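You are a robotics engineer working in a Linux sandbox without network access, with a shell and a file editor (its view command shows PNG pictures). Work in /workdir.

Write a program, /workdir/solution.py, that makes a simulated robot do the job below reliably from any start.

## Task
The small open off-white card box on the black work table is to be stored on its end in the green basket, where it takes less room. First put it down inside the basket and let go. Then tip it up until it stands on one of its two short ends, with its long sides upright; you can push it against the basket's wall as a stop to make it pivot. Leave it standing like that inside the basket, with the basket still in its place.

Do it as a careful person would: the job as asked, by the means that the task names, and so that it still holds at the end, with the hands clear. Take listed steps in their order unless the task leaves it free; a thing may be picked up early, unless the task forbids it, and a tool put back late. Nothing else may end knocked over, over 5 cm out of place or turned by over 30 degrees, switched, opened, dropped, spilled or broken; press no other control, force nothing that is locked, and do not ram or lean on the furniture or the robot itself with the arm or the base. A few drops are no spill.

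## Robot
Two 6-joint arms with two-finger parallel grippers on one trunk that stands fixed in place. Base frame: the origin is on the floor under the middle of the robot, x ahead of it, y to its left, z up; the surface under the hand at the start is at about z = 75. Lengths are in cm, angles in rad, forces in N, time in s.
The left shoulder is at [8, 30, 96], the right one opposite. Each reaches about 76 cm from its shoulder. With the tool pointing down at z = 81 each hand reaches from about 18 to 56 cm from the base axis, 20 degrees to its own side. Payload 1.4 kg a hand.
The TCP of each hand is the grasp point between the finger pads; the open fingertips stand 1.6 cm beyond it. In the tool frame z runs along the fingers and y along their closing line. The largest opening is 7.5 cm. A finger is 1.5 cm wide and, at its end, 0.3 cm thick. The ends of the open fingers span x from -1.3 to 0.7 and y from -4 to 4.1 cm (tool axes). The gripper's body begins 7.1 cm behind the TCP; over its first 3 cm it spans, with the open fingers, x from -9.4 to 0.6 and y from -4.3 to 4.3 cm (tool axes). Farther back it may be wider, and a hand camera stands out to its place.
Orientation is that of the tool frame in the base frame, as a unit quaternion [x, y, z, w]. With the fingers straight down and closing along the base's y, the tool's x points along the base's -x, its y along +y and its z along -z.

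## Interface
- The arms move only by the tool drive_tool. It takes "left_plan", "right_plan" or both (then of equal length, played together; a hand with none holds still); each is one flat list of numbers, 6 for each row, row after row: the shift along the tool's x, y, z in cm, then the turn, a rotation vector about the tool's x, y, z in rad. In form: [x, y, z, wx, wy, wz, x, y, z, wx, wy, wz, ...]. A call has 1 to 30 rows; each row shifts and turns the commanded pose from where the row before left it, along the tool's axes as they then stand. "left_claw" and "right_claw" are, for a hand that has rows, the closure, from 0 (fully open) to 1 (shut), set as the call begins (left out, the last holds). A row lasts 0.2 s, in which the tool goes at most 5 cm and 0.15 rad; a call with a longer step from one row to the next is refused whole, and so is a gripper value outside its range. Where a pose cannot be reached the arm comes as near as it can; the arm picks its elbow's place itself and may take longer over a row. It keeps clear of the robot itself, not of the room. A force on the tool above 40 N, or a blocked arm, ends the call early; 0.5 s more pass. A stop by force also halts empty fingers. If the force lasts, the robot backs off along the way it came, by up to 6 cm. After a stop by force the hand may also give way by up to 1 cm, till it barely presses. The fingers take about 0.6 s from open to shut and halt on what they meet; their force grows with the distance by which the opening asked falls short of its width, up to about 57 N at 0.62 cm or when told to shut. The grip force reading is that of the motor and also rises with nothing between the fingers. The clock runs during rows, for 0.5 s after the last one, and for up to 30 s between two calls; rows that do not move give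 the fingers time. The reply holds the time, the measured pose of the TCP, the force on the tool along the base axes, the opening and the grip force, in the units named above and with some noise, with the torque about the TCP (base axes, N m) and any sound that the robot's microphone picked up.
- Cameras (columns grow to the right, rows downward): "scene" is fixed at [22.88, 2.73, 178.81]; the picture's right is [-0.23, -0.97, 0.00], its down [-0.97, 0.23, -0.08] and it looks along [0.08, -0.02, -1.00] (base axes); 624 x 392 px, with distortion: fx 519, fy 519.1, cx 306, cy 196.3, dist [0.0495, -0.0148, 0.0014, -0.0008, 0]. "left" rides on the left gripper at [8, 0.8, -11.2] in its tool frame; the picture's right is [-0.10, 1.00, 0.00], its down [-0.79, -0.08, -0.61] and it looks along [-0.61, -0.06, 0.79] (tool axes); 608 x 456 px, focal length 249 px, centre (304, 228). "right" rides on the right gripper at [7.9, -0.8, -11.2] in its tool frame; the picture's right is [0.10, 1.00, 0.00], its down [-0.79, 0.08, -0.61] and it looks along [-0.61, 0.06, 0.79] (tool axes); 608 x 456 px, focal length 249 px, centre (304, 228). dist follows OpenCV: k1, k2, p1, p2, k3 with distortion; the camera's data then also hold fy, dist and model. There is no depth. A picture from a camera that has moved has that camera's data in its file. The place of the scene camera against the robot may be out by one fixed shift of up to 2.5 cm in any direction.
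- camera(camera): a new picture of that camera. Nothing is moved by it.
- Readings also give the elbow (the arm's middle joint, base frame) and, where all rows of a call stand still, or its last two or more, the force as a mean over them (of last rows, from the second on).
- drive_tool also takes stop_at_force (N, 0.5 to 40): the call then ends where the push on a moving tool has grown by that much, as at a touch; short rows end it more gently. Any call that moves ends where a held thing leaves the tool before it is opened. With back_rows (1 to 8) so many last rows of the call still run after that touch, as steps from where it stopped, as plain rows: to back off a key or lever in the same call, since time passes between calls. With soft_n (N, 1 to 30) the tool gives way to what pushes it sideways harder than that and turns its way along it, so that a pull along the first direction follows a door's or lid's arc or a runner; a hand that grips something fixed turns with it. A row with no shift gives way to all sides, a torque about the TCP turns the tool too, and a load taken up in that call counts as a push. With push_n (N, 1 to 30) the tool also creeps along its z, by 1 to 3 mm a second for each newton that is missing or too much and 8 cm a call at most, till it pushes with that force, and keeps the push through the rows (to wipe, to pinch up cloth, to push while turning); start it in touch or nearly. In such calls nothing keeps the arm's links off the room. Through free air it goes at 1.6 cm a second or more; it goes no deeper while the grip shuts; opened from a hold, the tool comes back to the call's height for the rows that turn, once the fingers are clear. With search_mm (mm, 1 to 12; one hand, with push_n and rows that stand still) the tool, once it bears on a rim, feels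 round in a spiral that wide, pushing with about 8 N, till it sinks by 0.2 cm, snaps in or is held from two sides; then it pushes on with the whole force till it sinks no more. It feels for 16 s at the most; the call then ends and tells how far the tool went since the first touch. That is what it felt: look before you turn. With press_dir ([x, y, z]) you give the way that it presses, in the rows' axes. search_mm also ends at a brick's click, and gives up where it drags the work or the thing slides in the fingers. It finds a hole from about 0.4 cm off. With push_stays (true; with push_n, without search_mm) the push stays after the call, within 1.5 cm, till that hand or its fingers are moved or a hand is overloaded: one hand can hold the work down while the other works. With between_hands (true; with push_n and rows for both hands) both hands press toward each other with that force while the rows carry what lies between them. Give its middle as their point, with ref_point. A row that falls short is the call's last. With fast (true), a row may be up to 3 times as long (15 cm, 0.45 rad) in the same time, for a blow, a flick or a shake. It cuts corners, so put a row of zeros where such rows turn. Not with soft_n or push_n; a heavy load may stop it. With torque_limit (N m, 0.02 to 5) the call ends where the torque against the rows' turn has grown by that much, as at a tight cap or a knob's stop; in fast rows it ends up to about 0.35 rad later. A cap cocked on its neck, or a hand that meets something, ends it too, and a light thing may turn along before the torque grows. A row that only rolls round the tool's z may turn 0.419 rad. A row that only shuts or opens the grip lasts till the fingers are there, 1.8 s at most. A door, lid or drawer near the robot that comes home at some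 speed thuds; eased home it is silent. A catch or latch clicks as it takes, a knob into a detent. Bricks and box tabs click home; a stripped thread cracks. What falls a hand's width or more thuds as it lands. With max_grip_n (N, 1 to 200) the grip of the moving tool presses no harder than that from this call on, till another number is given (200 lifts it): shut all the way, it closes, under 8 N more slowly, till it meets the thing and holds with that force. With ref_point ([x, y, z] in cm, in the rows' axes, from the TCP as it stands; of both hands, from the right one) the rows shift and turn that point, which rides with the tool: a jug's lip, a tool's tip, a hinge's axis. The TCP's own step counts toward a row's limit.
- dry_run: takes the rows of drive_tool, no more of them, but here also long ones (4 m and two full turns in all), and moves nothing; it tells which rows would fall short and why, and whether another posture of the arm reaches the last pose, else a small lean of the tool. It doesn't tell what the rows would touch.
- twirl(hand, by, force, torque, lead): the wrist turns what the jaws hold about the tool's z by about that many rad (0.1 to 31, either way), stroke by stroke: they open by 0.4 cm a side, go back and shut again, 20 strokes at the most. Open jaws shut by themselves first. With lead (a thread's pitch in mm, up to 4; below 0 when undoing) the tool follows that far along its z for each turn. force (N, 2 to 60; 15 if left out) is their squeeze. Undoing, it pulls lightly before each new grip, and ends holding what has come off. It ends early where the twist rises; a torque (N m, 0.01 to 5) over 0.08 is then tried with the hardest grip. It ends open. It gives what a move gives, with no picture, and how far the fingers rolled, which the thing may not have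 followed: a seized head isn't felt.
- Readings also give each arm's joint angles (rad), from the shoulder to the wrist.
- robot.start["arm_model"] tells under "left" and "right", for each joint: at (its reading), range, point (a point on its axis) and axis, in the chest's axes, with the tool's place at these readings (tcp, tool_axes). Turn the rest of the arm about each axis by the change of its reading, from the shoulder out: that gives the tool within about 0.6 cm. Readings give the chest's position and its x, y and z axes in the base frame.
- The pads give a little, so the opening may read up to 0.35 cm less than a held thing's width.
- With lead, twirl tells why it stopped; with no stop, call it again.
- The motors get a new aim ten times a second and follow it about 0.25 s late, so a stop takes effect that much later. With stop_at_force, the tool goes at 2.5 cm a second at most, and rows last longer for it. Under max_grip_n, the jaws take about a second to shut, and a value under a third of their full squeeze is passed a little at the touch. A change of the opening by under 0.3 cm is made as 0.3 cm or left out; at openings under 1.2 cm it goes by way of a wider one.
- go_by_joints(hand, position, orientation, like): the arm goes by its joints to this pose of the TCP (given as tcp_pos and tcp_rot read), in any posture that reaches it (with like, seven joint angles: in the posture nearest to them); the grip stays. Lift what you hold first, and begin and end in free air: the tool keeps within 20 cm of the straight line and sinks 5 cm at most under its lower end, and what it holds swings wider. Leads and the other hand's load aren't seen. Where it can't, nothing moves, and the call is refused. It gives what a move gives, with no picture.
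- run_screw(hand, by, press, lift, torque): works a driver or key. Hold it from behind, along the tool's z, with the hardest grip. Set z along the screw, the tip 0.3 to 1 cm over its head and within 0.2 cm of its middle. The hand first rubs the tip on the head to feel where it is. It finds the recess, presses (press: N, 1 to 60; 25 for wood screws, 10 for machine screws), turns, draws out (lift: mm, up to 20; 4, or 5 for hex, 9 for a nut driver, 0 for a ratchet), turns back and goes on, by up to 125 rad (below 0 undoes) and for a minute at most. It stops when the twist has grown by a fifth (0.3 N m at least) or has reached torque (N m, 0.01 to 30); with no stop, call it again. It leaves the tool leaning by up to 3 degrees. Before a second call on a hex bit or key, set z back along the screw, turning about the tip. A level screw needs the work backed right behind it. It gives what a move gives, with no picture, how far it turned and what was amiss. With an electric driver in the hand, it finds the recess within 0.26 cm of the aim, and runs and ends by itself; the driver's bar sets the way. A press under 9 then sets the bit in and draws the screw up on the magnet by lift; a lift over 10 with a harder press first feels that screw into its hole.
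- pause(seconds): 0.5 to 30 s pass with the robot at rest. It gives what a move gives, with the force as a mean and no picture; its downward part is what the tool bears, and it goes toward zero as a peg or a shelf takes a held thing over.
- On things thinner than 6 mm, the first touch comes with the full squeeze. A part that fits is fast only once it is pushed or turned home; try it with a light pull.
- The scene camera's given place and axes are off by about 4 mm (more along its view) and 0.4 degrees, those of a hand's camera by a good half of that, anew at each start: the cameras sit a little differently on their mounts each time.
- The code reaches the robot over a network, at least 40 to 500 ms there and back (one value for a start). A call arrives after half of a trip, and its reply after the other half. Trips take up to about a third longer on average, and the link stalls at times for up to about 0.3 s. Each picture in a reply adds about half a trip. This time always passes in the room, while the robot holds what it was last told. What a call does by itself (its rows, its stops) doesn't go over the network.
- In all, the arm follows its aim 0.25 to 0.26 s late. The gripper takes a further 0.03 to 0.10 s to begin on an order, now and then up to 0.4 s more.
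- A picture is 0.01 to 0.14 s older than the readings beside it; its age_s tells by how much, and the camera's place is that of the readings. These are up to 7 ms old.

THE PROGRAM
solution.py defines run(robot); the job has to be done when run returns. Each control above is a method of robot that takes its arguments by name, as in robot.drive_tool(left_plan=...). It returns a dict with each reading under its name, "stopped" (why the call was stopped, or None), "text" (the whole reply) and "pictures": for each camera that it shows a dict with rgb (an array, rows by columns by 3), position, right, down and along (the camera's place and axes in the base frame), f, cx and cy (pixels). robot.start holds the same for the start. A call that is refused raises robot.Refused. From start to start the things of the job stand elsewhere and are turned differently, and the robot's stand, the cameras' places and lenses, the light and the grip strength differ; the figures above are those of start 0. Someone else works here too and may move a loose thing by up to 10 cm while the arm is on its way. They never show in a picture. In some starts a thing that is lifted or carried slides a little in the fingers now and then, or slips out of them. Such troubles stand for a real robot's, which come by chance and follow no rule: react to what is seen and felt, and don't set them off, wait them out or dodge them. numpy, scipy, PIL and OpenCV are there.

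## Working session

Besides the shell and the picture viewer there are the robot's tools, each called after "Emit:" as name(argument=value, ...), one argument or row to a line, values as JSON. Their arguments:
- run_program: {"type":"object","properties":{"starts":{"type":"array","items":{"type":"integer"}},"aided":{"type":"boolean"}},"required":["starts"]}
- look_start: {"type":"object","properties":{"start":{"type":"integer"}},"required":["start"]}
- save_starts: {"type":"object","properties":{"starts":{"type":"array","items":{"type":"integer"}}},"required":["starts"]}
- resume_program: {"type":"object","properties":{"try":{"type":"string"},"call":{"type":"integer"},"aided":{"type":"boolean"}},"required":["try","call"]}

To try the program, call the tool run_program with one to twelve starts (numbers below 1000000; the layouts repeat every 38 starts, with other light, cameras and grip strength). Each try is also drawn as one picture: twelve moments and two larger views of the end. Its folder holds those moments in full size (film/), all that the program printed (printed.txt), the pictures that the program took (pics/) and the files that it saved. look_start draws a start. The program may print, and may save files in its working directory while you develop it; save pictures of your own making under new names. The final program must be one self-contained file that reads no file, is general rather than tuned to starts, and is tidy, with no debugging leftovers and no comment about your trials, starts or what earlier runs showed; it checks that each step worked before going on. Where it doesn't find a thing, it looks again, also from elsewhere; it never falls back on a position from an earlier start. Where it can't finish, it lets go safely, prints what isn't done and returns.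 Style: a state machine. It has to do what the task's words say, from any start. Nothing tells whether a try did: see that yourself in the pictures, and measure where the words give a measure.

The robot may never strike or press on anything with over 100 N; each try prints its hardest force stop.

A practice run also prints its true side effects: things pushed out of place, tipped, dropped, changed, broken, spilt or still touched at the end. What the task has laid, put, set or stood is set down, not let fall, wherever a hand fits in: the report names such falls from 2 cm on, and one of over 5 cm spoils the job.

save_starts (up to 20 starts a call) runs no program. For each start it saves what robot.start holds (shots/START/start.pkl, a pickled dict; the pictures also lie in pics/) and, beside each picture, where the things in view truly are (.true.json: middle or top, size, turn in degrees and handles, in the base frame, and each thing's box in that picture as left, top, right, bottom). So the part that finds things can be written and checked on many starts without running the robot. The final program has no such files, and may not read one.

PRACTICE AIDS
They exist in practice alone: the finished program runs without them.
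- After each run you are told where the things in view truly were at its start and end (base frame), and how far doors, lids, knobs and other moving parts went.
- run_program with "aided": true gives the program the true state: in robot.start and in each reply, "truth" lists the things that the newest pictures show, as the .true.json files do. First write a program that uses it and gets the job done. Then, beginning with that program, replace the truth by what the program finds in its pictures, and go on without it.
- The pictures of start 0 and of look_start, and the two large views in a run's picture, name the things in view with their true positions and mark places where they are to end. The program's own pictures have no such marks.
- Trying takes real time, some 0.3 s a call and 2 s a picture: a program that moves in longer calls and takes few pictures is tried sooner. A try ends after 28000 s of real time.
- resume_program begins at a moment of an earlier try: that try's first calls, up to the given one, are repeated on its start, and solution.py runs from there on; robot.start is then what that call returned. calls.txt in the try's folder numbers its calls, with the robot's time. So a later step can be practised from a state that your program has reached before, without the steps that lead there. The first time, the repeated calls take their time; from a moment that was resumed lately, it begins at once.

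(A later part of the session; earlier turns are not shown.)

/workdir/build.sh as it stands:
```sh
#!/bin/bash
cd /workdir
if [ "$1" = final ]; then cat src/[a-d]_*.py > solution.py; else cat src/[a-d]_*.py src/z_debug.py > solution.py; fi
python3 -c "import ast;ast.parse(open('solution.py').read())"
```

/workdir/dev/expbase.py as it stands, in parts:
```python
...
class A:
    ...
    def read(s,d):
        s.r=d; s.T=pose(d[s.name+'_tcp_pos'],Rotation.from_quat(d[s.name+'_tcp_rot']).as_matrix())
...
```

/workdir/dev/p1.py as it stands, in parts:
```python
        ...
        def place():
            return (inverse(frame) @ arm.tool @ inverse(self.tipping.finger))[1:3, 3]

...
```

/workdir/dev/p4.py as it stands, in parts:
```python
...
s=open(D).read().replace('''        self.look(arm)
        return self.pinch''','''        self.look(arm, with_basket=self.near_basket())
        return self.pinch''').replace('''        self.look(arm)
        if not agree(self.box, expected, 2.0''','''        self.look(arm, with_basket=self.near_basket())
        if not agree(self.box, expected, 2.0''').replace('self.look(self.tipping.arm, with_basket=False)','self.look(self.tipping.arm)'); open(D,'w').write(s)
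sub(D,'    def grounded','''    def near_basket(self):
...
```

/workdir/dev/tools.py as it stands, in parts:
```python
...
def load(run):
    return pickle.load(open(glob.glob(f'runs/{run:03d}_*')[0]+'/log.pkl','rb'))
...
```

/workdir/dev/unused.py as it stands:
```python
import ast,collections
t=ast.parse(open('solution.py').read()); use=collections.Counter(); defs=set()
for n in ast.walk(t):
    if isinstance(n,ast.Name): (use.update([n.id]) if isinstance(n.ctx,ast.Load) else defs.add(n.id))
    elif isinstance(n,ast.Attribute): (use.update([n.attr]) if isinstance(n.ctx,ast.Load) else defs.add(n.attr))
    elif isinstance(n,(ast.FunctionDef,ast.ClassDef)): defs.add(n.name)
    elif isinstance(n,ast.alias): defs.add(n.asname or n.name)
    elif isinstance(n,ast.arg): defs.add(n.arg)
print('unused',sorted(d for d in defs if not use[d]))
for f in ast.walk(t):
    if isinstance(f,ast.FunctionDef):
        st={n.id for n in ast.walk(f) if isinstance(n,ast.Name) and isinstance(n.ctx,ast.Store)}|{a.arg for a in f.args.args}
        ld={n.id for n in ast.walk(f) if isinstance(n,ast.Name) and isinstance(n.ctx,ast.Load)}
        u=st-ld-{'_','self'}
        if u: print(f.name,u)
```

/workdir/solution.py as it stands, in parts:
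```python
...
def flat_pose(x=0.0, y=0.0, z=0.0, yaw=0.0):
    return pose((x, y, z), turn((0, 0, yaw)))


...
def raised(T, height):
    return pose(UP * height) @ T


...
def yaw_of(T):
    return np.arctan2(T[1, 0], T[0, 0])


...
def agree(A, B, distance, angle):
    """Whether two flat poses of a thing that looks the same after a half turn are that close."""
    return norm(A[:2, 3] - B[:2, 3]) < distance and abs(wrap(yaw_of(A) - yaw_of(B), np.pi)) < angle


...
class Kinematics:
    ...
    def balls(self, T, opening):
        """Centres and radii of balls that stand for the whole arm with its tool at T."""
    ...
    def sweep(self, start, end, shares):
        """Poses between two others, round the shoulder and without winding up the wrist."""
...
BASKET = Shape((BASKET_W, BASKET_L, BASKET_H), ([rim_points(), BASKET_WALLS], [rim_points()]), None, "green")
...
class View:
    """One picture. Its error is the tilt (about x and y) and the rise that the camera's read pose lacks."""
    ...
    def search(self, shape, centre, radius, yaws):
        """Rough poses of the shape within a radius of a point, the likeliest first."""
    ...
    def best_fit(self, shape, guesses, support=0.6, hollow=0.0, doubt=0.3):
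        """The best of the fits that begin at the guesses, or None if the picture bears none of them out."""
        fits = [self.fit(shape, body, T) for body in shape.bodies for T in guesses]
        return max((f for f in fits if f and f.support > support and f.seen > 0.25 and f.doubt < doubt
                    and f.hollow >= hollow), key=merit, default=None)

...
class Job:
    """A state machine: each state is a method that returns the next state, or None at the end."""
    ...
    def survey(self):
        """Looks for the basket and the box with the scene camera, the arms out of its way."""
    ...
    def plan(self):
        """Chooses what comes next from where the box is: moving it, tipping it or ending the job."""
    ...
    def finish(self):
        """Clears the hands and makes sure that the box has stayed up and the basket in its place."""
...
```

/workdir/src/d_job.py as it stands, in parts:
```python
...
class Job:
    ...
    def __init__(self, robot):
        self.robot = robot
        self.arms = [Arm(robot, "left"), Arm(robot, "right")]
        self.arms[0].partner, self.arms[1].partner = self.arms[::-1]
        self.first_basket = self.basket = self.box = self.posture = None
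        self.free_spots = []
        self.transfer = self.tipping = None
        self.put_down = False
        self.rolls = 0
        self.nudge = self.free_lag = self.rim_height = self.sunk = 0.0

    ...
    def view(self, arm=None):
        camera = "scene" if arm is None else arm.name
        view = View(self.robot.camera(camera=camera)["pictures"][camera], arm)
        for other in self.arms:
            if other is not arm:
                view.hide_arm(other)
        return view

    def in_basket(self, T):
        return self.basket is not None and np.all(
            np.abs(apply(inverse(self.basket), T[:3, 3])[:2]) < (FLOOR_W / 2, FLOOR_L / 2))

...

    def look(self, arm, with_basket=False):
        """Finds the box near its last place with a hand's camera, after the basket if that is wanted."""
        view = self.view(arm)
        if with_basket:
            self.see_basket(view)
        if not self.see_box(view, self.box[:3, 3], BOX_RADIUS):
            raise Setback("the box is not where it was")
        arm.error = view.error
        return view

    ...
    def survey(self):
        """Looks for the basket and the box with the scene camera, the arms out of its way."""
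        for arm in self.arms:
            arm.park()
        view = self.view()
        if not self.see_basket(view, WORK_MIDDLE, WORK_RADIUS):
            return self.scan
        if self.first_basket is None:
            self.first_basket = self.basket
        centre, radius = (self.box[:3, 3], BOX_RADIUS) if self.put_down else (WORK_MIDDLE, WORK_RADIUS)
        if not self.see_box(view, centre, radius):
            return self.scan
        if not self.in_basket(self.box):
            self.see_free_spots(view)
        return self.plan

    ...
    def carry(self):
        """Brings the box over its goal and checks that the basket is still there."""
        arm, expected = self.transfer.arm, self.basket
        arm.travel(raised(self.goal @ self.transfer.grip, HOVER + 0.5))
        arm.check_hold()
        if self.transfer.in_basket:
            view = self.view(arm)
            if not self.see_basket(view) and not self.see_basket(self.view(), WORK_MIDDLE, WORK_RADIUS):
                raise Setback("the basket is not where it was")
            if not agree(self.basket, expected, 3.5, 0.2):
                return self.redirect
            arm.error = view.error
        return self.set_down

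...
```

```bash
cd /workdir; sed -n 560,700p solution.py | head -80; echo ......; cat src/c_plan.py; echo ......; cat src/z_debug.py
```

```text
                   support=(matched & outer).sum() / max((seen & outer).sum(), 15),
                   seen=(seen & outer).sum() / outer.sum(),
                   doubt=np.sqrt(np.diag(np.linalg.inv(system[:3, :3]))[:2].max()),
                   hollow=(matched & ~outer).sum() / max((seen & ~outer).sum(), 10),
                   miss=misses[seen & outer].sum() / max((seen & outer).sum(), 1))

    def best_fit(self, shape, guesses, support=0.6, hollow=0.0, doubt=0.3):
        """The best of the fits that begin at the guesses, or None if the picture bears none of them out."""
        fits = [self.fit(shape, body, T) for body in shape.bodies for T in guesses]
        return max((f for f in fits if f and f.support > support and f.seen > 0.25 and f.doubt < doubt
                    and f.hollow >= hollow), key=merit, default=None)

    def accept(self, fit):
        self.error, self.knowledge = fit.error, fit.knowledge


def merit(fit):
    return fit.support + 0.3 * fit.seen + 0.4 * fit.hollow - 0.3 * fit.miss


# ---------------------------------------------------------------- planning

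# The goal of a transfer is given in the basket's frame if it is in the basket, or else in the base frame.
Transfer = namedtuple("Transfer", "cost arm grip goal in_basket")
Tipping = namedtuple("Tipping", "cost arm end finger")

# Places (y, z) of the fingertip in the frame of the end on which the box is to stand.
OVER_RIM, ON_RIM = (0.0, BOX_H + 7), (0.05, BOX_H)
ROLLED, RETREATED, RISEN = (-BOX_H, CARD), (-BOX_H - 3.2, 2.0), (-BOX_H - 3.7, BOX_L + 3.5)


def pinches():
    """Tool poses that pinch a wall of the box, in its frame, and their costs."""
    poses, costs = [], []
    for wall, flip, tilt, slide in product(range(4), (0, np.pi), np.radians(np.arange(-40, 41, 10)), (0, -0.9)):
        middle = flat_pose(yaw=wall * np.pi / 2) @ flat_pose(y=((BOX_L, BOX_W)[wall % 2] - CARD) / 2, yaw=flip)
        poses.append(middle @ pose((slide, 0, 1.3), DOWNWARD) @ tilted(about_y=tilt) @ pose(-FINGERTIP))
        costs.append((tilt / 0.3) ** 2 + 0.3 * abs(slide) + 0.3 * (wall % 2))
    poses = np.array(poses)
    return poses, costs + tightness(wall_clearance(poses, PINCH_OPENING, BOX_W, BOX_L, BOX_H - 0.2, 0, 0.2), 0.6)


def fingers():
    """Tool poses with the lower fingertip at the origin and the hand's flat side to +y, and their costs."""
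    poses, costs = [], []
    for lean, twist in product(np.radians((-20, -10, 10, 20)), np.radians((-20, -10, 0, 10, 20))):
        tip = FINGERTIP + (0, np.sign(lean) * (NARROW_OPENING / 2 + 0.1), 0)
        poses.append(tilted(0.07, lean) @ flat_pose(yaw=twist - np.pi / 2) @ pose(rotation=DOWNWARD) @ pose(-tip))
        costs.append((lean / 0.3) ** 2 + (twist / 0.25) ** 2)
    return np.array(poses), np.array(costs)


def wall_clearance(tools, opening, width, length, height, flare, thickness):
    """How near the hand comes to the walls of a tray; the tool poses are in the tray's frame."""
    balls = hand_balls(opening)
    x, y, z = np.moveaxis(apply(tools, balls[:, :3]), -1, 0)
    out = np.maximum(np.abs(x) - width / 2, np.abs(y) - length / 2)
    share = np.clip((out * flare + z * height) / (flare ** 2 + height ** 2), 0, 1)
    return (np.hypot(out - share * flare, z - share * height) - balls[:, 3]).min(axis=-1) - thickness


def basket_clearance(basket, tools, opening):
    flare = (BASKET_W - FLOOR_W) / 2 - RIM
    return wall_clearance(inverse(basket) @ tools, opening, FLOOR_W, FLOOR_L, BASKET_H - RIM, flare, RIM)


def tightness(room, wanted):
    """A cost that grows as the room falls short of what is wanted; without any room it is infinite."""
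    return np.where(room > 0, 6 * np.clip(1 - room / wanted, 0, 1) ** 2, np.inf)


def stance_cost(arm, tools, opening, basket, hover=HOVER):
    """The cost of coming straight down to these tool poses, by reach and by room."""
    reach = np.minimum(arm.kinematics.room(tools), arm.kinematics.room(raised(tools, hover)))
    body = hand_balls(opening)[-14:]
    over_table = (apply(tools, body[:, :3])[..., 2] - body[:, 3]).min(axis=-1) - TABLE_Z
    return (tightness(reach - 0.03, 0.3) + tightness(basket_clearance(basket, tools, opening), 1.2)
            + tightness(over_table - 1.5, 3.5))


......


# ---------------------------------------------------------------- planning

# The goal of a transfer is given in the basket's frame if it is in the basket, or else in the base frame.
Transfer = namedtuple("Transfer", "cost arm grip goal in_basket")
Tipping = namedtuple("Tipping", "cost arm end finger")

# Places (y, z) of the fingertip in the frame of the end on which the box is to stand.
OVER_RIM, ON_RIM = (0.0, BOX_H + 7), (0.05, BOX_H)
ROLLED, RETREATED, RISEN = (-BOX_H, CARD), (-BOX_H - 3.2, 2.0), (-BOX_H - 3.7, BOX_L + 3.5)


def pinches():
    """Tool poses that pinch a wall of the box, in its frame, and their costs."""
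    poses, costs = [], []
    for wall, flip, tilt, slide in product(range(4), (0, np.pi), np.radians(np.arange(-40, 41, 10)), (0, -0.9)):
        middle = flat_pose(yaw=wall * np.pi / 2) @ flat_pose(y=((BOX_L, BOX_W)[wall % 2] - CARD) / 2, yaw=flip)
        poses.append(middle @ pose((slide, 0, 1.3), DOWNWARD) @ tilted(about_y=tilt) @ pose(-FINGERTIP))
        costs.append((tilt / 0.3) ** 2 + 0.3 * abs(slide) + 0.3 * (wall % 2))
    poses = np.array(poses)
    return poses, costs + tightness(wall_clearance(poses, PINCH_OPENING, BOX_W, BOX_L, BOX_H - 0.2, 0, 0.2), 0.6)


def fingers():
    """Tool poses with the lower fingertip at the origin and the hand's flat side to +y, and their costs."""
    poses, costs = [], []
    for lean, twist in product(np.radians((-20, -10, 10, 20)), np.radians((-20, -10, 0, 10, 20))):
        tip = FINGERTIP + (0, np.sign(lean) * (NARROW_OPENING / 2 + 0.1), 0)
        poses.append(tilted(0.07, lean) @ flat_pose(yaw=twist - np.pi / 2) @ pose(rotation=DOWNWARD) @ pose(-tip))
        costs.append((lean / 0.3) ** 2 + (twist / 0.25) ** 2)
    return np.array(poses), np.array(costs)


def wall_clearance(tools, opening, width, length, height, flare, thickness):
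    """How near the hand comes to the walls of a tray; the tool poses are in the tray's frame."""
    balls = hand_balls(opening)
    x, y, z = np.moveaxis(apply(tools, balls[:, :3]), -1, 0)
    out = np.maximum(np.abs(x) - width / 2, np.abs(y) - length / 2)
    share = np.clip((out * flare + z * height) / (flare ** 2 + height ** 2), 0, 1)
    return (np.hypot(out - share * flare, z - share * height) - balls[:, 3]).min(axis=-1) - thickness


def basket_clearance(basket, tools, opening):
    flare = (BASKET_W - FLOOR_W) / 2 - RIM
    return wall_clearance(inverse(basket) @ tools, opening, FLOOR_W, FLOOR_L, BASKET_H - RIM, flare, RIM)


def tightness(room, wanted):
    """A cost that grows as the room falls short of what is wanted; without any room it is infinite."""
    return np.where(room > 0, 6 * np.clip(1 - room / wanted, 0, 1) ** 2, np.inf)


def stance_cost(arm, tools, opening, basket, hover=HOVER):
    """The cost of coming straight down to these tool poses, by reach and by room."""
    reach = np.minimum(arm.kinematics.room(tools), arm.kinematics.room(raised(tools, hover)))
    body = hand_balls(opening)[-14:]
    over_table = (apply(tools, body[:, :3])[..., 2] - body[:, 3]).min(axis=-1) - TABLE_Z
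    return (tightness(reach - 0.03, 0.3) + tightness(basket_clearance(basket, tools, opening), 1.2)
            + tightness(over_table - 1.5, 3.5))


def end_frame(box, end):
    """Frame at the lower edge of a short end (0 or 1) of the lying box, with y leading into the box."""
    return box @ flat_pose(yaw=end * np.pi) @ flat_pose(y=-BOX_L / 2)


def plan_tipping(arms, basket, box):
    """The best way to tip the box where it lies in the basket, or None."""
    poses, costs = fingers()
    path = pose([(0, y, z) for y, z in (OVER_RIM, ON_RIM, ROLLED, RETREATED, RISEN)])
    options = []
    for arm, end in product(arms, (0, 1)):
        frame = end_frame(box, end)
        foot = apply(inverse(basket) @ frame @ flat_pose(y=-BOX_H / 2), rectangle(BOX_W, BOX_H, 0))
        floor_room = np.min((FLOOR_W / 2, FLOOR_L / 2) - np.abs(foot[:, :2]))
        stance = stance_cost(arm, (frame @ path)[:, None] @ poses, NARROW_OPENING, basket, hover=0).max(axis=0)
        total = costs + stance + tightness(floor_room, 0.6)
        options.append(Tipping(total.min(), arm, end, poses[np.argmin(total)]))
    return cheapest(options)


def cheapest(options):
    return min((o for o in options if o and np.isfinite(o.cost)), key=lambda o: o.cost, default=None)


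def berths(arms, basket):
    """Poses for the box in the basket from which it can be tipped, and their costs."""
    poses, costs = [], []
    for along in (-6, -4, -2, 0, 2, 4, 6):
        tipping = plan_tipping(arms, basket, basket @ flat_pose(0, along, FLOOR_H))
        for flip in (0, np.pi):
            poses.append(basket @ flat_pose(0, along, FLOOR_H, flip))
            costs.append(tipping.cost + 0.1 * abs(along) if tipping else np.inf)
    return np.array(poses), np.array(costs)


def plan_transfer(arms, basket, free_spots, grips, pick_costs):
    """The best next move of the box: into the basket, or first to a free spot where it is better reached."""
    all_grips, grip_costs = pinches()
    goals, goal_costs = berths(arms, basket)

    def into_basket(arm, grips):
        return goal_costs[:, None] + stance_cost(arm, goals[:, None] @ grips, NARROW_OPENING, basket)

    def best(arm, costs, targets, in_basket):
        target, grip = np.unravel_index(np.argmin(costs), costs.shape)
        return Transfer(costs.min(), arm, grips[grip], targets[target], in_basket)

    direct = cheapest(best(arm, pick + into_basket(arm, grips), inverse(basket) @ goals, True)
                      for arm, pick in pick_costs.items())
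    spots = np.array([flat_pose(x, y, TABLE_Z, yaw) for x, y in free_spots for yaw in np.arange(8) * np.pi / 4
                      if np.any(np.abs(apply(inverse(basket), (x, y, 0))[:2]) > (BASKET_W / 2 + 7, BASKET_L / 2 + 7))])
    if not len(spots) or direct and direct.cost < goal_costs.min() + 5:
        return direct

    def on_table(arm, grips):
        return stance_cost(arm, spots[:, None] @ grips, PINCH_OPENING, basket)

    onward = np.min([grip_costs + on_table(arm, all_grips) + into_basket(arm, all_grips).min(axis=0)
                     for arm in arms], axis=(0, 2))
    return cheapest([direct] + [best(arm, 4 + pick + on_table(arm, grips) + onward[:, None], spots, False)
                                for arm, pick in pick_costs.items()])


def plan_pick(arms, basket, box, free_spots):
    """The best transfer of the box where it lies, or None."""
    grips, costs = pinches()
    return plan_transfer(arms, basket, free_spots, grips,
                         {arm: costs + stance_cost(arm, box @ grips, PINCH_OPENING, basket) for arm in arms})


def plan_put(arms, basket, transfer, free_spots):
    """The best transfer of the box that is already in hand, or None."""
    return plan_transfer(arms, basket, free_spots, transfer.grip[None], {transfer.arm: 0.0})
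......


# ======== DEBUG
import pickle as _pk, functools as _ft, traceback as _tb
np.set_printoptions(precision=2, suppress=True, linewidth=200)
_LOG=[]; _TXT=[]; _TR={}; _J=[None]
def _say(*a): _TXT.append(' '.join(str(x) for x in a))
class _Spy:
    def __init__(s,r): s.r=r; s.start=r.start; s.Refused=r.Refused; s.n=0; s.note(r.start)
    def note(s,d):
        for t in d.get('truth',[]):
            if 'centre' in t and t['name'] in('small white box','green basket'): _TR[t['name'][:5]]=t
    def __getattr__(s,k):
        def f(**kw):
            d=getattr(s.r,k)(**kw); s.n+=1; s.note(d); s.last=d
            if k=='camera':
                c=kw['camera']; j=_J[0]
                _LOG.append(dict(n=s.n,state=j.now,cam=c,pic=d['pictures'][c],truth=dict(_TR),box=j.box,basket=j.basket,put_down=j.put_down,arms={a.name:(a.read,a.opening,a.held) for a in j.arms}))
                _say('  pic',len(_LOG)-1,c,_true())
            return d
        return f
def _true():
    b,k=_TR.get('small'),_TR.get('green')
    return '' if not b or not k else f"TRUE box {b['centre']} {b['yaw']} t{b['tilt']} bk {k['centre']} {k['yaw']} t{k['tilt']}"
def _p(T): return None if T is None else '(%.1f %.1f %.1f y%.0f)'%(*T[:3,3],np.degrees(yaw_of(T)))
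def _wrap_state(name):
    f=getattr(Job,name)
    @_ft.wraps(f)
    def g(self):
        self.now=name; _say(f'[{self.robot.n}]',name,'box',_p(self.box),'bk',_p(self.basket)); _SEQ.append(name[:4])
        try: return f(self)
        except Exception as e: _say('  !!',repr(e)); _SEQ.append('!'); raise
    setattr(Job,name,g)
_SEQ=[]
for _n in 'survey scan plan approach pinch carry redirect set_down go_over_box aim_at_rim press_rim roll_over withdraw check finish recover'.split(): _wrap_state(_n)
_bf=View.best_fit
def _best(self,shape,guesses,*a,**kw):
    f=_bf(self,shape,guesses,*a,**kw)
    nm='basket' if shape is BASKET else 'lying' if shape is LYING else 'standing'
    _say('    fit',nm,None if f is None else _p(f.T)+' sup %.2f seen %.2f dbt %.2f hol %.2f miss %.2f err %s'%(f.support,f.seen,f.doubt,f.hollow,f.miss,np.r_[np.degrees(f.error[:2]),f.error[2]]))
    return f
View.best_fit=_best
_dr=Arm.drive
def _drive(self,aims,opening=None):
    try: _dr(self,aims,opening)
    finally: _note(self,aims)
def _note(self,aims):
    j=_J[0]; b,k=_TR.get('small'),_TR.get('green')
    if j.now in('press_rim','roll_over','withdraw'):
        W=inverse(end_frame(j.box,j.tipping.end)); t=(W@self.tool@inverse(j.tipping.finger))[:3,3]
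        x='tip %s lag %s F%.0f'%(t,W[:3,:3]@(self.read[:3,3]-aims[-1][:3,3]),j.robot.last[self.name+'_wrist_force'][2])
        if b and k:
            c=apply(W,b['centre']); th=np.radians(b['tilt']); K=apply(W,k['centre']); e=c[1]-3.97*np.cos(th)-1.75*np.sin(th)
            if getattr(j,'_W',None) is None or not np.allclose(j._W,W): j._W,j._K,j._e=W,K,e-0.28
            x+=' t%s edge-tip %.2f x%.1f y%.0f bk %s y%.0f'%(b['tilt'],e-j._e-t[1],c[0],b['yaw'],(K-j._K)[:2],k['yaw'])
        _say('   ',self.name[0],len(aims),x); return
    _say('   ',self.name[0],len(aims),'at',self.read[:3,3],'lag',self.read[:3,3]-aims[-1][:3,3],'op',self.opening)
Arm.drive=_drive
def run(robot):
    r=_Spy(robot); j=Job(r); _J[0]=j; j.now='init'
    try: j.run()
    except Exception: _tb.print_exc(); _say(_tb.format_exc())
    finally:
        open('trace.txt','w').write('\n'.join(_TXT)+'\n'); _pk.dump(dict(log=_LOG,start={k:v for k,v in robot.start.items() if k!='pictures'}),open('log.pkl','wb'))
        print(' '.join(_SEQ))
```

```bash
cd /workdir/runs/037_start249; python3 - <<'E'
import json,glob
for f in sorted(glob.glob('pics/*.json')):
    d=json.load(open(f)); print(f, d.get('position'))
from PIL import Image
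ims=[Image.open(f).convert('RGB') for f in ['pics/004_scene.png','film/02_22s.png','pics/022_scene.png','pics/008_right.png']]
ims=[i.resize((624,int(i.height*624/i.width))) for i in ims]
W=Image.new('RGB',(1248,392+468))
for k,i in enumerate(ims): W.paste(i,((k%2)*624,(k//2)*392))
W.save('/workdir/dev/m249.png')
E
```

```text
pics/000_left.json [17.7, 10.57, 111.21]
pics/000_right.json [20.55, -18.19, 111.25]
pics/000_scene.json [29.57, 25.14, 203.76]
pics/004_scene.json [29.57, 25.14, 203.76]
pics/008_right.json [23.29, 3.95, 96.8]
pics/010_right.json [23.76, 5.52, 93.09]
pics/021_right.json [32.7, -21.9, 97.14]
pics/022_scene.json [29.57, 25.14, 203.76]
pics/024_right.json [35.12, -16.84, 97.5]
pics/046_left.json [41.96, -12.32, 99.16]
pics/048_left.json [43.8, -12.94, 95.56]
pics/080_left.json [44.56, -4.74, 99.28]
pics/083_scene.json [29.57, 25.14, 203.76]
```

View /workdir/dev/m249.png

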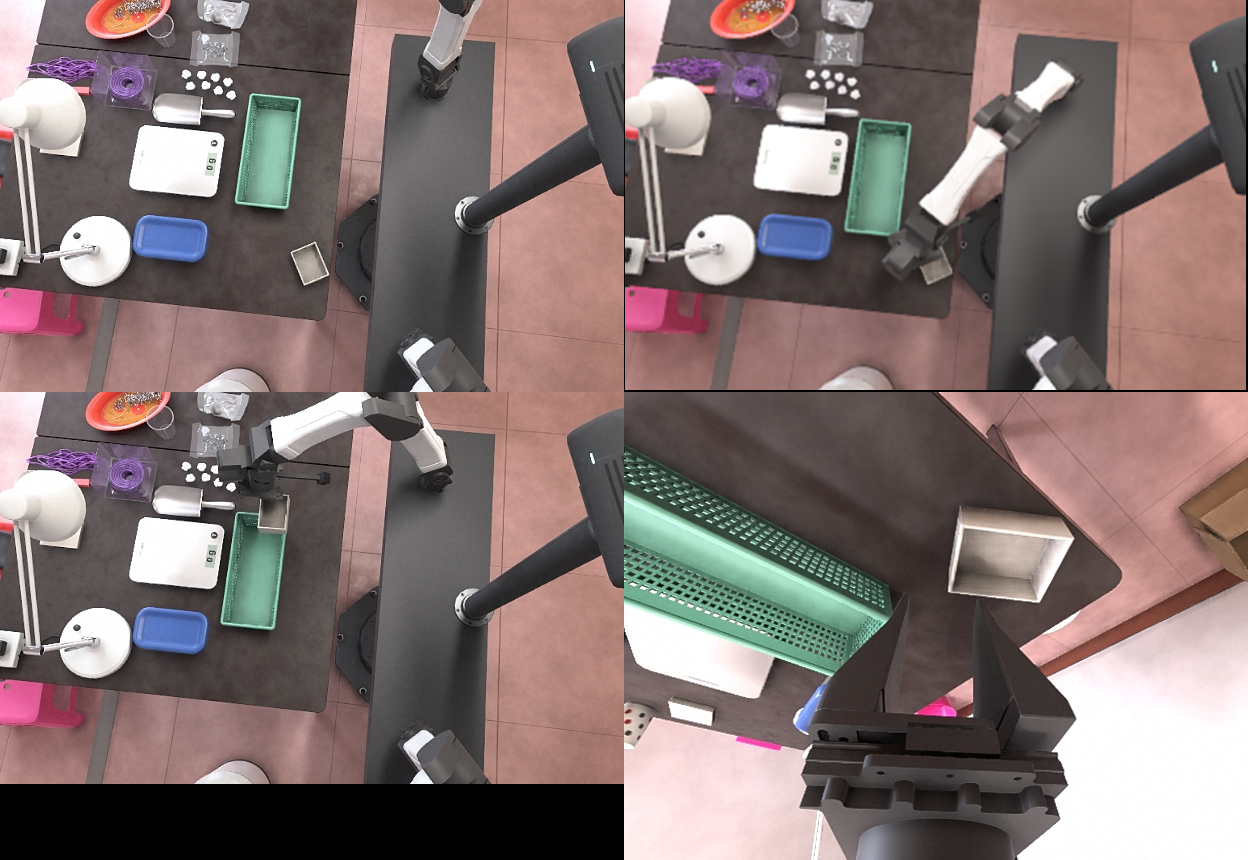

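Emit:
save_starts(
  starts=[249],
)

```text
shots/249: start.pkl, pics/000_scene.true.json, pics/000_right.true.json, pics/000_left.true.json
```

```bash
cd /workdir; ls dev | head -60; cat runs/037_start249/pics/004_scene.json; echo; cat runs/037_start249/pics/022_scene.json; ls runs/*/log.pkl | wc -l
```

```text
bk.py
bk2.py
bk3.py
drop.py
e0.py
e1.py
e2.py
ed.py
enum.txt
ev.py
exp1.py
exp2.py
exp3.py
exp3_ok.py
exp3base.py
expbase.py
final_v1.py
final_v2.py
hb.py
kin.py
m249.png
mkexp.py
model0.py
mont.py
p1.py
p2.py
p3.py
p4.py
path.py
q1.py
q2.py
q3.py
q4.py
q5.py
replay.py
show.py
src_wallpush
sunk.py
t_aim.py
t_e.py
t_k.py
t_kin.py
t_l.py
t_p.py
t_v1.py
t_v2.py
t_v3.py
t_v4.py
t_v5.py
tipstat.py
tools.py
unused.py
vis.py
{"position": [29.57, 25.14, 203.76], "right": [-0.9942, -0.1077, 0.0], "down": [-0.1051, 0.9698, -0.2202], "along": [0.0237, -0.2189, -0.9755], "f": 519.0, "cx": 306.0, "cy": 196.3, "fy": 519.1, "dist": [0.0495, -0.0148, 0.0014, -0.0008, 0], "model": "radial", "age_s": 0.086}
{"position": [29.57, 25.14, 203.76], "right": [-0.9942, -0.1077, 0.0], "down": [-0.1051, 0.9698, -0.2202], "along": [0.0237, -0.2189, -0.9755], "f": 519.0, "cx": 306.0, "cy": 196.3, "fy": 519.1, "dist": [0.0495, -0.0148, 0.0014, -0.0008, 0], "model": "radial", "age_s": 0.089}117
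```

```bash
cd /workdir; cat > dev/t249.py <<'E'
import pickle, json, sys, numpy as np
from PIL import Image
sys.path.insert(0,'/workdir')
import solution as S
start=pickle.load(open('shots/249/start.pkl','rb'))
def pic(n):
    d=json.load(open(f'runs/037_start249/pics/{n}.json')); d['rgb']=np.array(Image.open(f'runs/037_start249/pics/{n}.png').convert('RGB')); return d
class R:
    Refused=KeyError
    def __init__(s): s.start=start
    def camera(s,camera): return {'pictures':{camera:pic('004_scene')}}
j=S.Job(R())
for a in j.arms: a.aim=a.read=a.home
print(j.survey().__name__, j.basket[:3,3], j.box[:3,3]); print(j.plan().__name__, j.transfer.arm.name)
a=j.transfer.arm; T=S.raised(j.box@j.transfer.grip,S.HOVER)
path=a.kinematics.sweep(a.home,T,np.linspace(0,1,81))
c,r=a.kinematics.balls(path,S.PINCH_OPENING)
low=c[...,2]-r
for name,bk in (('old',S.flat_pose(44,-12,75,np.pi/2)),('old0',j.basket)):
    loc=(c-bk[:3,3])@bk[:3,:3]
    over=(np.abs(loc[...,0])<S.BASKET_W/2+r)&(np.abs(loc[...,1])<S.BASKET_L/2+r)
    print(name,'lowest point of arm over the basket',low[over].min() if over.any() else None,'lowest anywhere',low.min(),'rim 81')
for n in ('004_scene','022_scene','083_scene'):
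    v=S.View(pic(n)); g=v.search(S.BASKET,S.WORK_MIDDLE,S.WORK_RADIUS,S.ALL_YAWS)[:4]; f=v.best_fit(S.BASKET,g,support=0.7); print(n,f.T[:2,3].round(2),np.degrees(S.yaw_of(f.T)).round(1))
E
python3 dev/t249.py
```

```text
plan [ 43.02563856 -13.15466923  75.        ] [29.92906595 13.33879202 75.        ]
approach right
old lowest point of arm over the basket 87.86725870286872 lowest anywhere 85.19277264400229 rim 81
old0 lowest point of arm over the basket 86.61975542469158 lowest anywhere 85.19277264400229 rim 81
004_scene [ 43.03 -13.15] -0.1
022_scene [45.55 -5.87] 0.2
083_scene [45.74 -5.13] -0.5
```

```bash
cd /workdir; python3 - <<'E'
p='src/d_job.py'; s=open(p).read()
s=s.replace('first_basket','basket_place')
old='''    def look(self, arm, with_basket=False):'''
new='''    def renew_basket_place(self):
        """A basket that has been moved before the work in it begins is to stay in its new place."""
        fit = self.view().best_fit(BASKET, [self.basket], support=0.7)
        if fit and self.basket_place is not None and not agree(fit.T, self.basket_place, 1.5, 0.1):
            print("The basket has been moved before the box was put in.")
            self.basket_place = fit.T

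    def look(self, arm, with_basket=False):'''
assert s.count(old)==1; s=s.replace(old,new)
old='''                return self.redirect
            arm.error = view.error
'''
new=old+'''            if not self.in_basket(self.box):
                self.renew_basket_place()
'''
assert s.count(old)==1; s=s.replace(old,new)
open(p,'w').write(s)
E
./build.sh final; diff dev/final_v2.py solution.py; awk 'length>120' solution.py; python3 dev/unused.py 2>&1 | tail -3; md5sum solution.py
```

```text
739c739
<         self.first_basket = self.basket = self.box = self.posture = None
---
>         self.basket_place = self.basket = self.box = self.posture = None
818a819,825
>     def renew_basket_place(self):
>         """A basket that has been moved before the work in it begins is to stay in its new place."""
>         fit = self.view().best_fit(BASKET, [self.basket], support=0.7)
>         if fit and self.basket_place is not None and not agree(fit.T, self.basket_place, 1.5, 0.1):
>             print("The basket has been moved before the box was put in.")
>             self.basket_place = fit.T
> 
882,883c889,890
<         if self.first_basket is None:
<             self.first_basket = self.basket
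---
>         if self.basket_place is None:
>             self.basket_place = self.basket
962a970,971
>             if not self.in_basket(self.box):
>                 self.renew_basket_place()
1050c1059
<         comparable = self.see_basket(view) and self.first_basket is not None
---
>         comparable = self.see_basket(view) and self.basket_place is not None
1053c1062
<         if comparable and not agree(self.basket, self.first_basket, 3.0, 0.2):
---
>         if comparable and not agree(self.basket, self.basket_place, 3.0, 0.2):
unused ['_', '__init__']
72a9b19c05007c275b90a753e28fec2e  solution.py
```

Emit:
run_program(
  starts=[249,255,256,257,258,259,260,261,262,263],
)

```text
start 249: the program ran to its end; ended at 96 s after 58 calls; force stops 0; side effects: none; picture: runs/039_start249/film.png
truly, at the start (base frame, cm): small white box middle [31.1, 14.1, 76.7], turned -151.0 degrees; green basket top [44.0, -12.0, 75.4], turned -180.0 degrees; green basket middle [44.0, -12.0, 78.0], turned -180.0 degrees; bench scale tare button middle [58.4, -13.5, 76.9], slid to -0.0 (shut 0.0, open 0.2); finished cord lock middle [56.4, -27.6, 75.4], turned -134.0 degrees; finished cord lock middle [57.8, -30.8, 75.4], turned -51.0 degrees; finished cord lock middle [59.6, -28.4, 75.4], turned 119.0 degrees; lid middle [64.0, 12.0, 80.9], turned -180.0 degrees; finished cord lock middle [60.9, -31.8, 75.4], turned 81.0 degrees; parts scoop middle [64.8, -21.2, 77.1], turned -180.0 degrees; finished cord lock middle [63.5, -29.4, 75.4], turned -86.0 degrees; lidded box middle [64.0, 12.0, 78.0], turned -180.0 degrees
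truly, at the end (base frame, cm): small white box middle [45.4, -9.4, 79.6], turned -177.0 degrees; green basket middle [44.9, -11.6, 78.0], turned -180.0 degrees; cord lock button middle [57.3, -31.2, 75.4], slid to -0.0 (shut 0.0, open 0.4)
truly, parts that move: bench scale tare button slides from 0 (shut) to 2 (open) mm: -0 at the start, -0 to -0 on the way, -0 at the end; cord lock button slides from 0 (shut) to 4 (open) mm: -0 at the start, -0 to -0 on the way, -0 at the end
Done: the box stands on its end in the basket.

start 255: the program ran to its end; ended at 116 s after 56 calls; force stops 0; side effects: none; picture: runs/039_start255/film.png
truly, at the start (base frame, cm): small white box middle [41.4, 10.9, 76.7], turned 26.0 degrees; green basket top [40.6, -20.6, 75.4], turned -165.0 degrees; green basket middle [40.6, -20.6, 78.0], turned -165.0 degrees; cord lock button middle [55.9, -27.1, 75.4], slid to -0.0 (shut 0.0, open 0.4); finished cord lock middle [56.4, -27.6, 75.4], turned -134.0 degrees; cord lock button middle [57.3, -31.3, 75.4], slid to -0.0 (shut 0.0, open 0.4); bench scale tare button middle [58.4, -13.5, 76.9], slid to -0.0 (shut 0.0, open 0.2); finished cord lock middle [57.8, -30.8, 75.4], turned -51.0 degrees; finished cord lock middle [59.6, -28.4, 75.4], turned 119.0 degrees; finished cord lock middle [60.8, -31.9, 75.4], turned 81.0 degrees; cord lock button middle [62.8, -29.4, 75.4], slid to -0.0 (shut 0.0, open 0.4); finished cord lock middle [63.5, -29.4, 75.4], turned -86.0 degrees; parts scoop middle [64.8, -21.2, 77.1], turned 180.0 degrees; finished cord lock middle [64.6, -32.1, 75.4], turned 70.0 degrees; spring stock bag middle [62.2, -39.5, 76.1]; finished cord lock middle [67.1, -28.6, 75.4], turned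 19.0 degrees
truly, at the end (base frame, cm): small white box middle [40.9, -18.6, 79.6], turned 19.0 degrees; green basket top [41.2, -20.6, 75.4], turned -165.0 degrees; green basket middle [41.2, -20.6, 78.0], turned -165.0 degrees; cord lock button middle [57.3, -31.3, 75.4], slid to -0.0 (shut 0.0, open 0.4)
truly, parts that move: cord lock button slides from 0 (shut) to 4 (open) mm: -0 at the start, -0 to -0 on the way, -0 at the end; bench scale tare button slides from 0 (shut) to 2 (open) mm: -0 at the start, -0 to -0 on the way, -0 at the end
Done: the box stands on its end in the basket.

start 256: the program ran to its end; ended at 102 s after 56 calls; force stops 0; side effects: none; picture: runs/039_start256/film.png
truly, at the start (base frame, cm): small white box middle [43.1, 17.2, 76.7], turned 61.0 degrees; green basket top [31.3, -6.9, 75.4], turned -161.0 degrees; green basket middle [31.3, -6.9, 78.0], turned -161.0 degrees; lid middle [59.0, 7.0, 80.9], turned -180.0 degrees; lidded box middle [59.0, 7.0, 78.0], turned -180.0 degrees; bench scale tare button middle [53.4, -18.5, 76.9], slid to -0.0 (shut 0.0, open 0.2); cord lock button middle [50.9, -32.1, 75.4], slid to -0.0 (shut 0.0, open 0.4); finished cord lock middle [51.4, -32.6, 75.4], turned -134.0 degrees; bench scale middle [62.0, -13.0, 75.9], turned -90.0 degrees
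truly, at the end (base frame, cm): small white box middle [30.8, -5.0, 79.6], turned 20.0 degrees; green basket top [31.5, -6.8, 75.4], turned -161.0 degrees; green basket middle [31.5, -6.8, 78.0], turned -161.0 degrees; cord lock button middle [52.3, -36.3, 75.4], slid to -0.0 (shut 0.0, open 0.4); cord lock button middle [50.9, -32.1, 75.4], slid to -0.0 (shut 0.0, open 0.4); finished cord lock middle [51.4, -32.6, 75.4], turned -134.0 degrees; finished cord lock middle [52.8, -35.8, 75.4], turned -51.0 degrees; spring stock bag middle [57.2, -44.5, 76.1]; shell stock bag middle [56.9, -55.2, 76.6]; finished cord lock middle [55.8, -36.9, 75.4], turned 81.0 degrees; finished cord lock middle [54.6, -33.4, 75.4], turned 119.0 degrees; cord lock button middle [55.2, -33.1, 75.4], slid to -0.0 (shut 0.0, open 0.4); cord lock button middle [57.8, -34.4, 75.4], slid to -0.0 (shut 0.0, open 0.4)
truly, parts that move: bench scale tare button slides from 0 (shut) to 2 (open) mm: -0 at the start, -0 to -0 on the way, -0 at the end; cord lock button slides from 0 (shut) to 4 (open) mm: -0 at the start, -0 to -0 on the way, -0 at the end
Done: the box stands on its end in the basket.

start 257: the program ran to its end; ended at 99 s after 57 calls; force stops 0; side effects: none; picture: runs/039_start257/film.png
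truly, at the start (base frame, cm): small white box middle [48.4, 9.6, 76.7], turned -98.0 degrees; green basket top [39.9, -11.8, 75.4], turned 97.0 degrees; green basket middle [39.9, -11.8, 78.0], turned 97.0 degrees; bench scale tare button middle [58.4, -18.5, 76.9], slid to -0.0 (shut 0.0, open 0.2); parts scoop middle [64.8, -26.2, 77.1], turned -180.0 degrees; bench scale middle [67.0, -13.0, 75.9], turned -90.0 degrees; lid middle [64.0, 7.0, 80.9], turned -180.0 degrees
truly, at the end (base frame, cm): small white box middle [39.4, -11.2, 79.6], turned -88.0 degrees; green basket top [38.3, -11.8, 75.4], turned 97.0 degrees; green basket middle [38.3, -11.8, 78.0], turned 97.0 degrees; cord lock button middle [57.3, -36.2, 75.4], slid to -0.0 (shut 0.0, open 0.4); cord lock button middle [55.9, -32.1, 75.4], slid to -0.0 (shut 0.0, open 0.4); finished cord lock middle [56.4, -32.6, 75.4], turned -134.0 degrees; finished cord lock middle [57.8, -35.8, 75.4], turned -51.0 degrees
truly, parts that move: bench scale tare button slides from 0 (shut) to 2 (open) mm: -0 at the start, -0 to -0 on the way, -0 at the end; cord lock button slides from 0 (shut) to 4 (open) mm: -0 at the start, -0 to -0 on the way, -0 at the end
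Done: the box stands on its end in the basket.

start 258: the program ran to its end; ended at 100 s after 56 calls; force stops 0; side effects: none; picture: runs/039_start258/film.png
truly, at the start (base frame, cm): small white box middle [32.5, 6.1, 76.7], turned 11.0 degrees; green basket top [32.2, -22.1, 75.4], turned -174.0 degrees; green basket middle [32.2, -22.1, 78.0], turned -174.0 degrees; cord lock button middle [50.9, -32.1, 75.4], slid to -0.0 (shut 0.0, open 0.4); finished cord lock middle [51.4, -32.6, 75.4], turned -134.0 degrees; bench scale tare button middle [53.4, -18.5, 76.9], slid to -0.0 (shut 0.0, open 0.2); finished cord lock middle [52.8, -35.8, 75.4], turned -51.0 degrees; finished cord lock middle [54.6, -33.4, 75.4], turned 119.0 degrees; finished cord lock middle [55.8, -36.9, 75.4], turned 81.0 degrees; lid middle [59.0, 7.0, 80.9], turned -180.0 degrees; finished cord lock middle [58.5, -34.4, 75.4], turned -86.0 degrees; parts scoop middle [59.8, -26.2, 77.1], turned 180.0 degrees; lidded box middle [59.0, 7.0, 78.0], turned -180.0 degrees; finished cord lock middle [59.6, -37.1, 75.4], turned 70.0 degrees; spring stock bag middle [57.2, -44.5, 76.1]; finished cord lock middle [62.1, -33.6, 75.4], turned 19.0 degrees
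truly, at the end (base frame, cm): small white box middle [32.1, -20.6, 79.6], turned 5.0 degrees; green basket top [32.2, -22.7, 75.4], turned -174.0 degrees; green basket middle [32.2, -22.7, 78.0], turned -174.0 degrees; cord lock button middle [52.3, -36.3, 75.4], slid to -0.0 (shut 0.0, open 0.4); cord lock button middle [50.9, -32.1, 75.4], slid to -0.0 (shut 0.0, open 0.4); finished cord lock middle [51.4, -32.6, 75.4], turned -134.0 degrees; finished cord lock middle [52.8, -35.8, 75.4], turned -51.0 degrees; spring stock bag middle [57.2, -44.5, 76.1]; finished cord lock middle [54.6, -33.4, 75.4], turned 119.0 degrees; finished cord lock middle [55.8, -36.9, 75.4], turned 81.0 degrees; shell stock bag middle [56.9, -55.2, 76.6]; cord lock button middle [57.8, -34.4, 75.4], slid to -0.0 (shut 0.0, open 0.4); finished cord lock middle [58.5, -34.4, 75.4], turned -86.0 degrees; finished cord lock middle [59.6, -37.1, 75.4], turned 70.0 degrees
truly, parts that move: cord lock button slides from 0 (shut) to 4 (open) mm: -0 at the start, -0 to -0 on the way, -0 at the end; bench scale tare button slides from 0 (shut) to 2 (open) mm: -0 at the start, -0 to -0 on the way, -0 at the end
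Done: the box stands on its end in the basket.

start 259: the program ran to its end; ended at 109 s after 58 calls; force stops 0; side effects: none; picture: runs/039_start259/film.png
truly, at the start (base frame, cm): small white box middle [32.2, 16.9, 76.7], turned 133.0 degrees; green basket top [37.6, -15.0, 75.4], turned -127.0 degrees; green basket middle [37.6, -15.0, 78.0], turned -127.0 degrees; bench scale tare button middle [58.4, -13.5, 76.9], slid to -0.0 (shut 0.0, open 0.2); cord lock button middle [55.9, -27.1, 75.4], slid to -0.0 (shut 0.0, open 0.4); finished cord lock middle [56.4, -27.6, 75.4], turned -134.0 degrees; cord lock button middle [57.3, -31.2, 75.4], slid to -0.0 (shut 0.0, open 0.4); finished cord lock middle [57.8, -30.8, 75.4], turned -51.0 degrees; finished cord lock middle [59.6, -28.4, 75.4], turned 119.0 degrees; cord lock button middle [60.2, -28.1, 75.4], slid to -0.0 (shut 0.0, open 0.4); lid middle [64.0, 12.0, 80.9], turned -180.0 degrees; finished cord lock middle [60.9, -31.8, 75.4], turned 81.0 degrees; parts scoop middle [64.8, -21.2, 77.1], turned -180.0 degrees; lidded box middle [64.0, 12.0, 78.0], turned -180.0 degrees; cord lock button middle [62.8, -29.4, 75.4], slid to -0.0 (shut 0.0, open 0.4); finished cord lock middle [63.5, -29.4, 75.4], turned -86.0 degrees
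truly, at the end (base frame, cm): small white box middle [37.7, -14.9, 79.6], turned 51.0 degrees; green basket top [37.8, -14.9, 75.4], turned -127.0 degrees; green basket middle [37.8, -14.9, 78.0], turned -127.0 degrees
truly, parts that move: bench scale tare button slides from 0 (shut) to 2 (open) mm: -0 at the start, -0 to -0 on the way, -0 at the end; cord lock button slides from 0 (shut) to 4 (open) mm: -0 at the start, -0 to -0 on the way, -0 at the end
Done: the box stands on its end in the basket.

start 260: the program ran to its end; ended at 109 s after 57 calls; force stops 0; side effects: none; picture: runs/039_start260/film.png
truly, at the start (base frame, cm): small white box middle [29.1, 37.8, 76.7], turned 111.0 degrees; green basket top [39.1, 10.4, 75.4], turned 76.0 degrees; green basket middle [39.1, 10.4, 78.0], turned 76.0 degrees; lid middle [40.3, 50.2, 80.9], turned -135.0 degrees; lidded box middle [40.3, 50.2, 78.0], turned -135.0 degrees; bench scale tare button middle [54.4, 28.2, 76.9], slid to -0.0 (shut 0.0, open 0.2); bench scale middle [56.6, 38.2, 75.9], turned -45.0 degrees
truly, at the end (base frame, cm): small white box middle [37.1, 11.1, 79.6], turned 71.0 degrees; green basket top [39.2, 10.6, 75.4], turned 76.0 degrees; green basket middle [39.2, 10.6, 78.0], turned 76.0 degrees; lid middle [40.3, 50.2, 80.9], turned -135.0 degrees; lidded box middle [40.3, 50.2, 78.0], turned -135.0 degrees; work lamp middle [57.9, 59.5, 97.8], turned 45.0 degrees; bench scale middle [56.6, 38.2, 75.9], turned -45.0 degrees; bench scale tare button middle [54.4, 28.2, 76.9], slid to -0.0 (shut 0.0, open 0.2)
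truly, parts that move: bench scale tare button slides from 0 (shut) to 2 (open) mm: -0 at the start, -0 to -0 on the way, -0 at the end; cord lock button slides from 0 (shut) to 4 (open) mm: -0 at the start, -0 to -0 on the way, -0 at the end; work lamp switch slides from 0 (shut) to 2 (open) mm: -0 at the start, -0 to -0 on the way, -0 at the end
Done: the box stands on its end in the basket.

start 261: the program ran to its end; ended at 114 s after 58 calls; force stops 0; side effects: none; picture: runs/039_start261/film.png
truly, at the start (base frame, cm): small white box middle [34.9, 20.1, 76.7], turned 16.0 degrees; green basket top [37.1, -10.6, 75.4], turned 17.0 degrees; green basket middle [37.1, -10.6, 78.0], turned 17.0 degrees; bench scale tare button middle [53.4, -13.5, 76.9], slid to -0.0 (shut 0.0, open 0.2); lid middle [59.0, 12.0, 80.9], turned -180.0 degrees; finished cord lock middle [51.4, -27.6, 75.4], turned -134.0 degrees; lidded box middle [59.0, 12.0, 78.0], turned -180.0 degrees; finished cord lock middle [52.8, -30.8, 75.4], turned -51.0 degrees; finished cord lock middle [54.6, -28.4, 75.4], turned 119.0 degrees; parts scoop middle [59.8, -21.2, 77.1], turned -180.0 degrees; finished cord lock middle [55.9, -31.8, 75.4], turned 81.0 degrees; finished cord lock middle [58.5, -29.4, 75.4], turned -86.0 degrees; bench scale middle [62.0, -8.0, 75.9], turned -90.0 degrees; finished cord lock middle [59.6, -32.1, 75.4], turned 70.0 degrees; finished cord lock middle [62.1, -28.5, 75.4], turned 19.0 degrees; spring stock bag middle [57.2, -39.5, 76.1]
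truly, at the end (base frame, cm): small white box middle [38.7, -11.9, 79.6], turned 16.0 degrees; green basket top [37.8, -10.1, 75.4], turned 18.0 degrees; green basket middle [37.8, -10.1, 78.0], turned 18.0 degrees; cord lock button middle [52.3, -31.2, 75.4], slid to -0.0 (shut 0.0, open 0.4); shell stock bag middle [56.9, -50.1, 76.6]; finished cord lock middle [52.8, -30.8, 75.4], turned -51.0 degrees; cord lock button middle [50.9, -27.1, 75.4], slid to -0.0 (shut 0.0, open 0.4); spring stock bag middle [57.2, -39.5, 76.1]; finished cord lock middle [51.4, -27.6, 75.4], turned -134.0 degrees; scorched reject shell middle [51.5, -67.0, 75.4], turned 125.0 degrees; finished cord lock middle [55.9, -31.8, 75.4], turned 81.0 degrees; finished cord lock middle [54.6, -28.4, 75.4], turned 119.0 degrees; cord lock button middle [56.5, -31.9, 75.4], slid to -0.0 (shut 0.0, open 0.4); cord lock button middle [55.2, -28.1, 75.4], slid to -0.0 (shut 0.0, open 0.4); plastic tub middle [60.5, -60.0, 79.3], turned 90.0 degrees
truly, parts that move: bench scale tare button slides from 0 (shut) to 2 (open) mm: -0 at the start, -0 to -0 on the way, -0 at the end; cord lock button slides from 0 (shut) to 4 (open) mm: -0 at the start, -0 to -0 on the way, -0 at the end
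Done: the box stands on its end in the basket.

start 262: the program ran to its end; ended at 104 s after 58 calls; force stops 0; side effects: none; picture: runs/039_start262/film.png
truly, at the start (base frame, cm): small white box middle [54.4, 25.4, 76.7], turned 61.0 degrees; green basket top [42.5, -9.0, 75.4], turned -160.0 degrees; green basket middle [42.5, -9.0, 78.0], turned -160.0 degrees; bench scale tare button middle [63.4, -8.5, 76.9], slid to -0.0 (shut 0.0, open 0.2); cord lock button middle [60.9, -22.1, 75.4], slid to -0.0 (shut 0.0, open 0.4); finished cord lock middle [61.4, -22.6, 75.4], turned -134.0 degrees
truly, at the end (base frame, cm): small white box middle [43.3, -9.6, 79.6], turned 17.0 degrees; green basket top [42.6, -7.8, 75.4], turned -162.0 degrees; green basket middle [42.6, -7.8, 78.0], turned -162.0 degrees
truly, parts that move: bench scale tare button slides from 0 (shut) to 2 (open) mm: -0 at the start, -0 to -0 on the way, -0 at the end; cord lock button slides from 0 (shut) to 4 (open) mm: -0 at the start, -0 to -0 on the way, -0 at the end; work lamp switch slides from 0 (shut) to 2 (open) mm: -0 at the start, -0 to -0 on the way, -0 at the end
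Done: the box stands on its end in the basket.

start 263: the program ran to its end; ended at 126 s after 60 calls; force stops 0; side effects: none; picture: runs/039_start263/film.png
truly, at the start (base frame, cm): small white box middle [47.2, 21.3, 76.7], turned 141.0 degrees; green basket top [32.5, -3.8, 75.4], turned -172.0 degrees; green basket middle [32.5, -3.8, 78.0], turned -172.0 degrees; lid middle [64.0, 12.0, 80.9], turned -180.0 degrees; bench scale tare button middle [58.4, -13.5, 76.9], slid to -0.0 (shut 0.0, open 0.2); lidded box middle [64.0, 12.0, 78.0], turned -180.0 degrees; cord lock button middle [55.9, -27.1, 75.4], slid to -0.0 (shut 0.0, open 0.4); finished cord lock middle [56.4, -27.6, 75.4], turned -134.0 degrees
truly, at the end (base frame, cm): small white box middle [32.6, -1.9, 79.6], turned -170.0 degrees; green basket middle [32.8, -3.7, 78.0], turned -171.0 degrees; cord lock button middle [57.3, -31.3, 75.4], slid to -0.0 (shut 0.0, open 0.4)
truly, parts that move: bench scale tare button slides from 0 (shut) to 2 (open) mm: -0 at the start, -0 to -0 on the way, -0 at the end; cord lock button slides from 0 (shut) to 4 (open) mm: -0 at the start, -0 to -0 on the way, -0 at the end
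Done: the box stands on its end in the basket.
```

```bash
cd /workdir; cat > dev/t249b.py <<'E'
import pickle, json, sys, numpy as np
from PIL import Image
sys.path.insert(0,'/workdir')
import solution as S
start=pickle.load(open('shots/249/start.pkl','rb'))
def pic(n):
    d=json.load(open(f'runs/037_start249/pics/{n}.json')); d['rgb']=np.array(Image.open(f'runs/037_start249/pics/{n}.png').convert('RGB')); return d
class R:
    Refused=KeyError; now='004_scene'
    def __init__(s): s.start=start
    def camera(s,camera): return {'pictures':{camera:pic(s.now)}}
r=R(); j=S.Job(r)
for a in j.arms: a.aim=a.read=a.home
j.survey(); first=j.basket_place
r.now='022_scene'
for dx,dy in ((0,0),(2,0),(-2,0),(0,2),(0,-2),(1.7,1.7),(-1.7,-1.7)):
    j.basket_place=first; j.basket=S.flat_pose(45.55+dx,-5.87+dy,75,0.0); j.renew_basket_place(); print(dx,dy,j.basket_place[:2,3].round(2))
r.now='083_scene'; j.rolls=1; j.box=S.flat_pose(46.5,-5,75.4,0); j.finish()
E
python3 dev/t249b.py; grep -L "^Done" runs/039_*/printed.txt; cat runs/039_*/printed.txt | sort | uniq -c
```

```text
The basket has been moved before the box was put in.
0 0 [45.55 -5.87]
The basket has been moved before the box was put in.
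2 0 [45.56 -5.87]
The basket has been moved before the box was put in.
-2 0 [45.56 -5.87]
The basket has been moved before the box was put in.
0 2 [45.55 -5.87]
The basket has been moved before the box was put in.
0 -2 [45.55 -5.87]
The basket has been moved before the box was put in.
1.7 1.7 [45.56 -5.87]
The basket has been moved before the box was put in.
-1.7 -1.7 [45.55 -5.87]
Done: the box stands on its end in the basket.
     10 Done: the box stands on its end in the basket.
```

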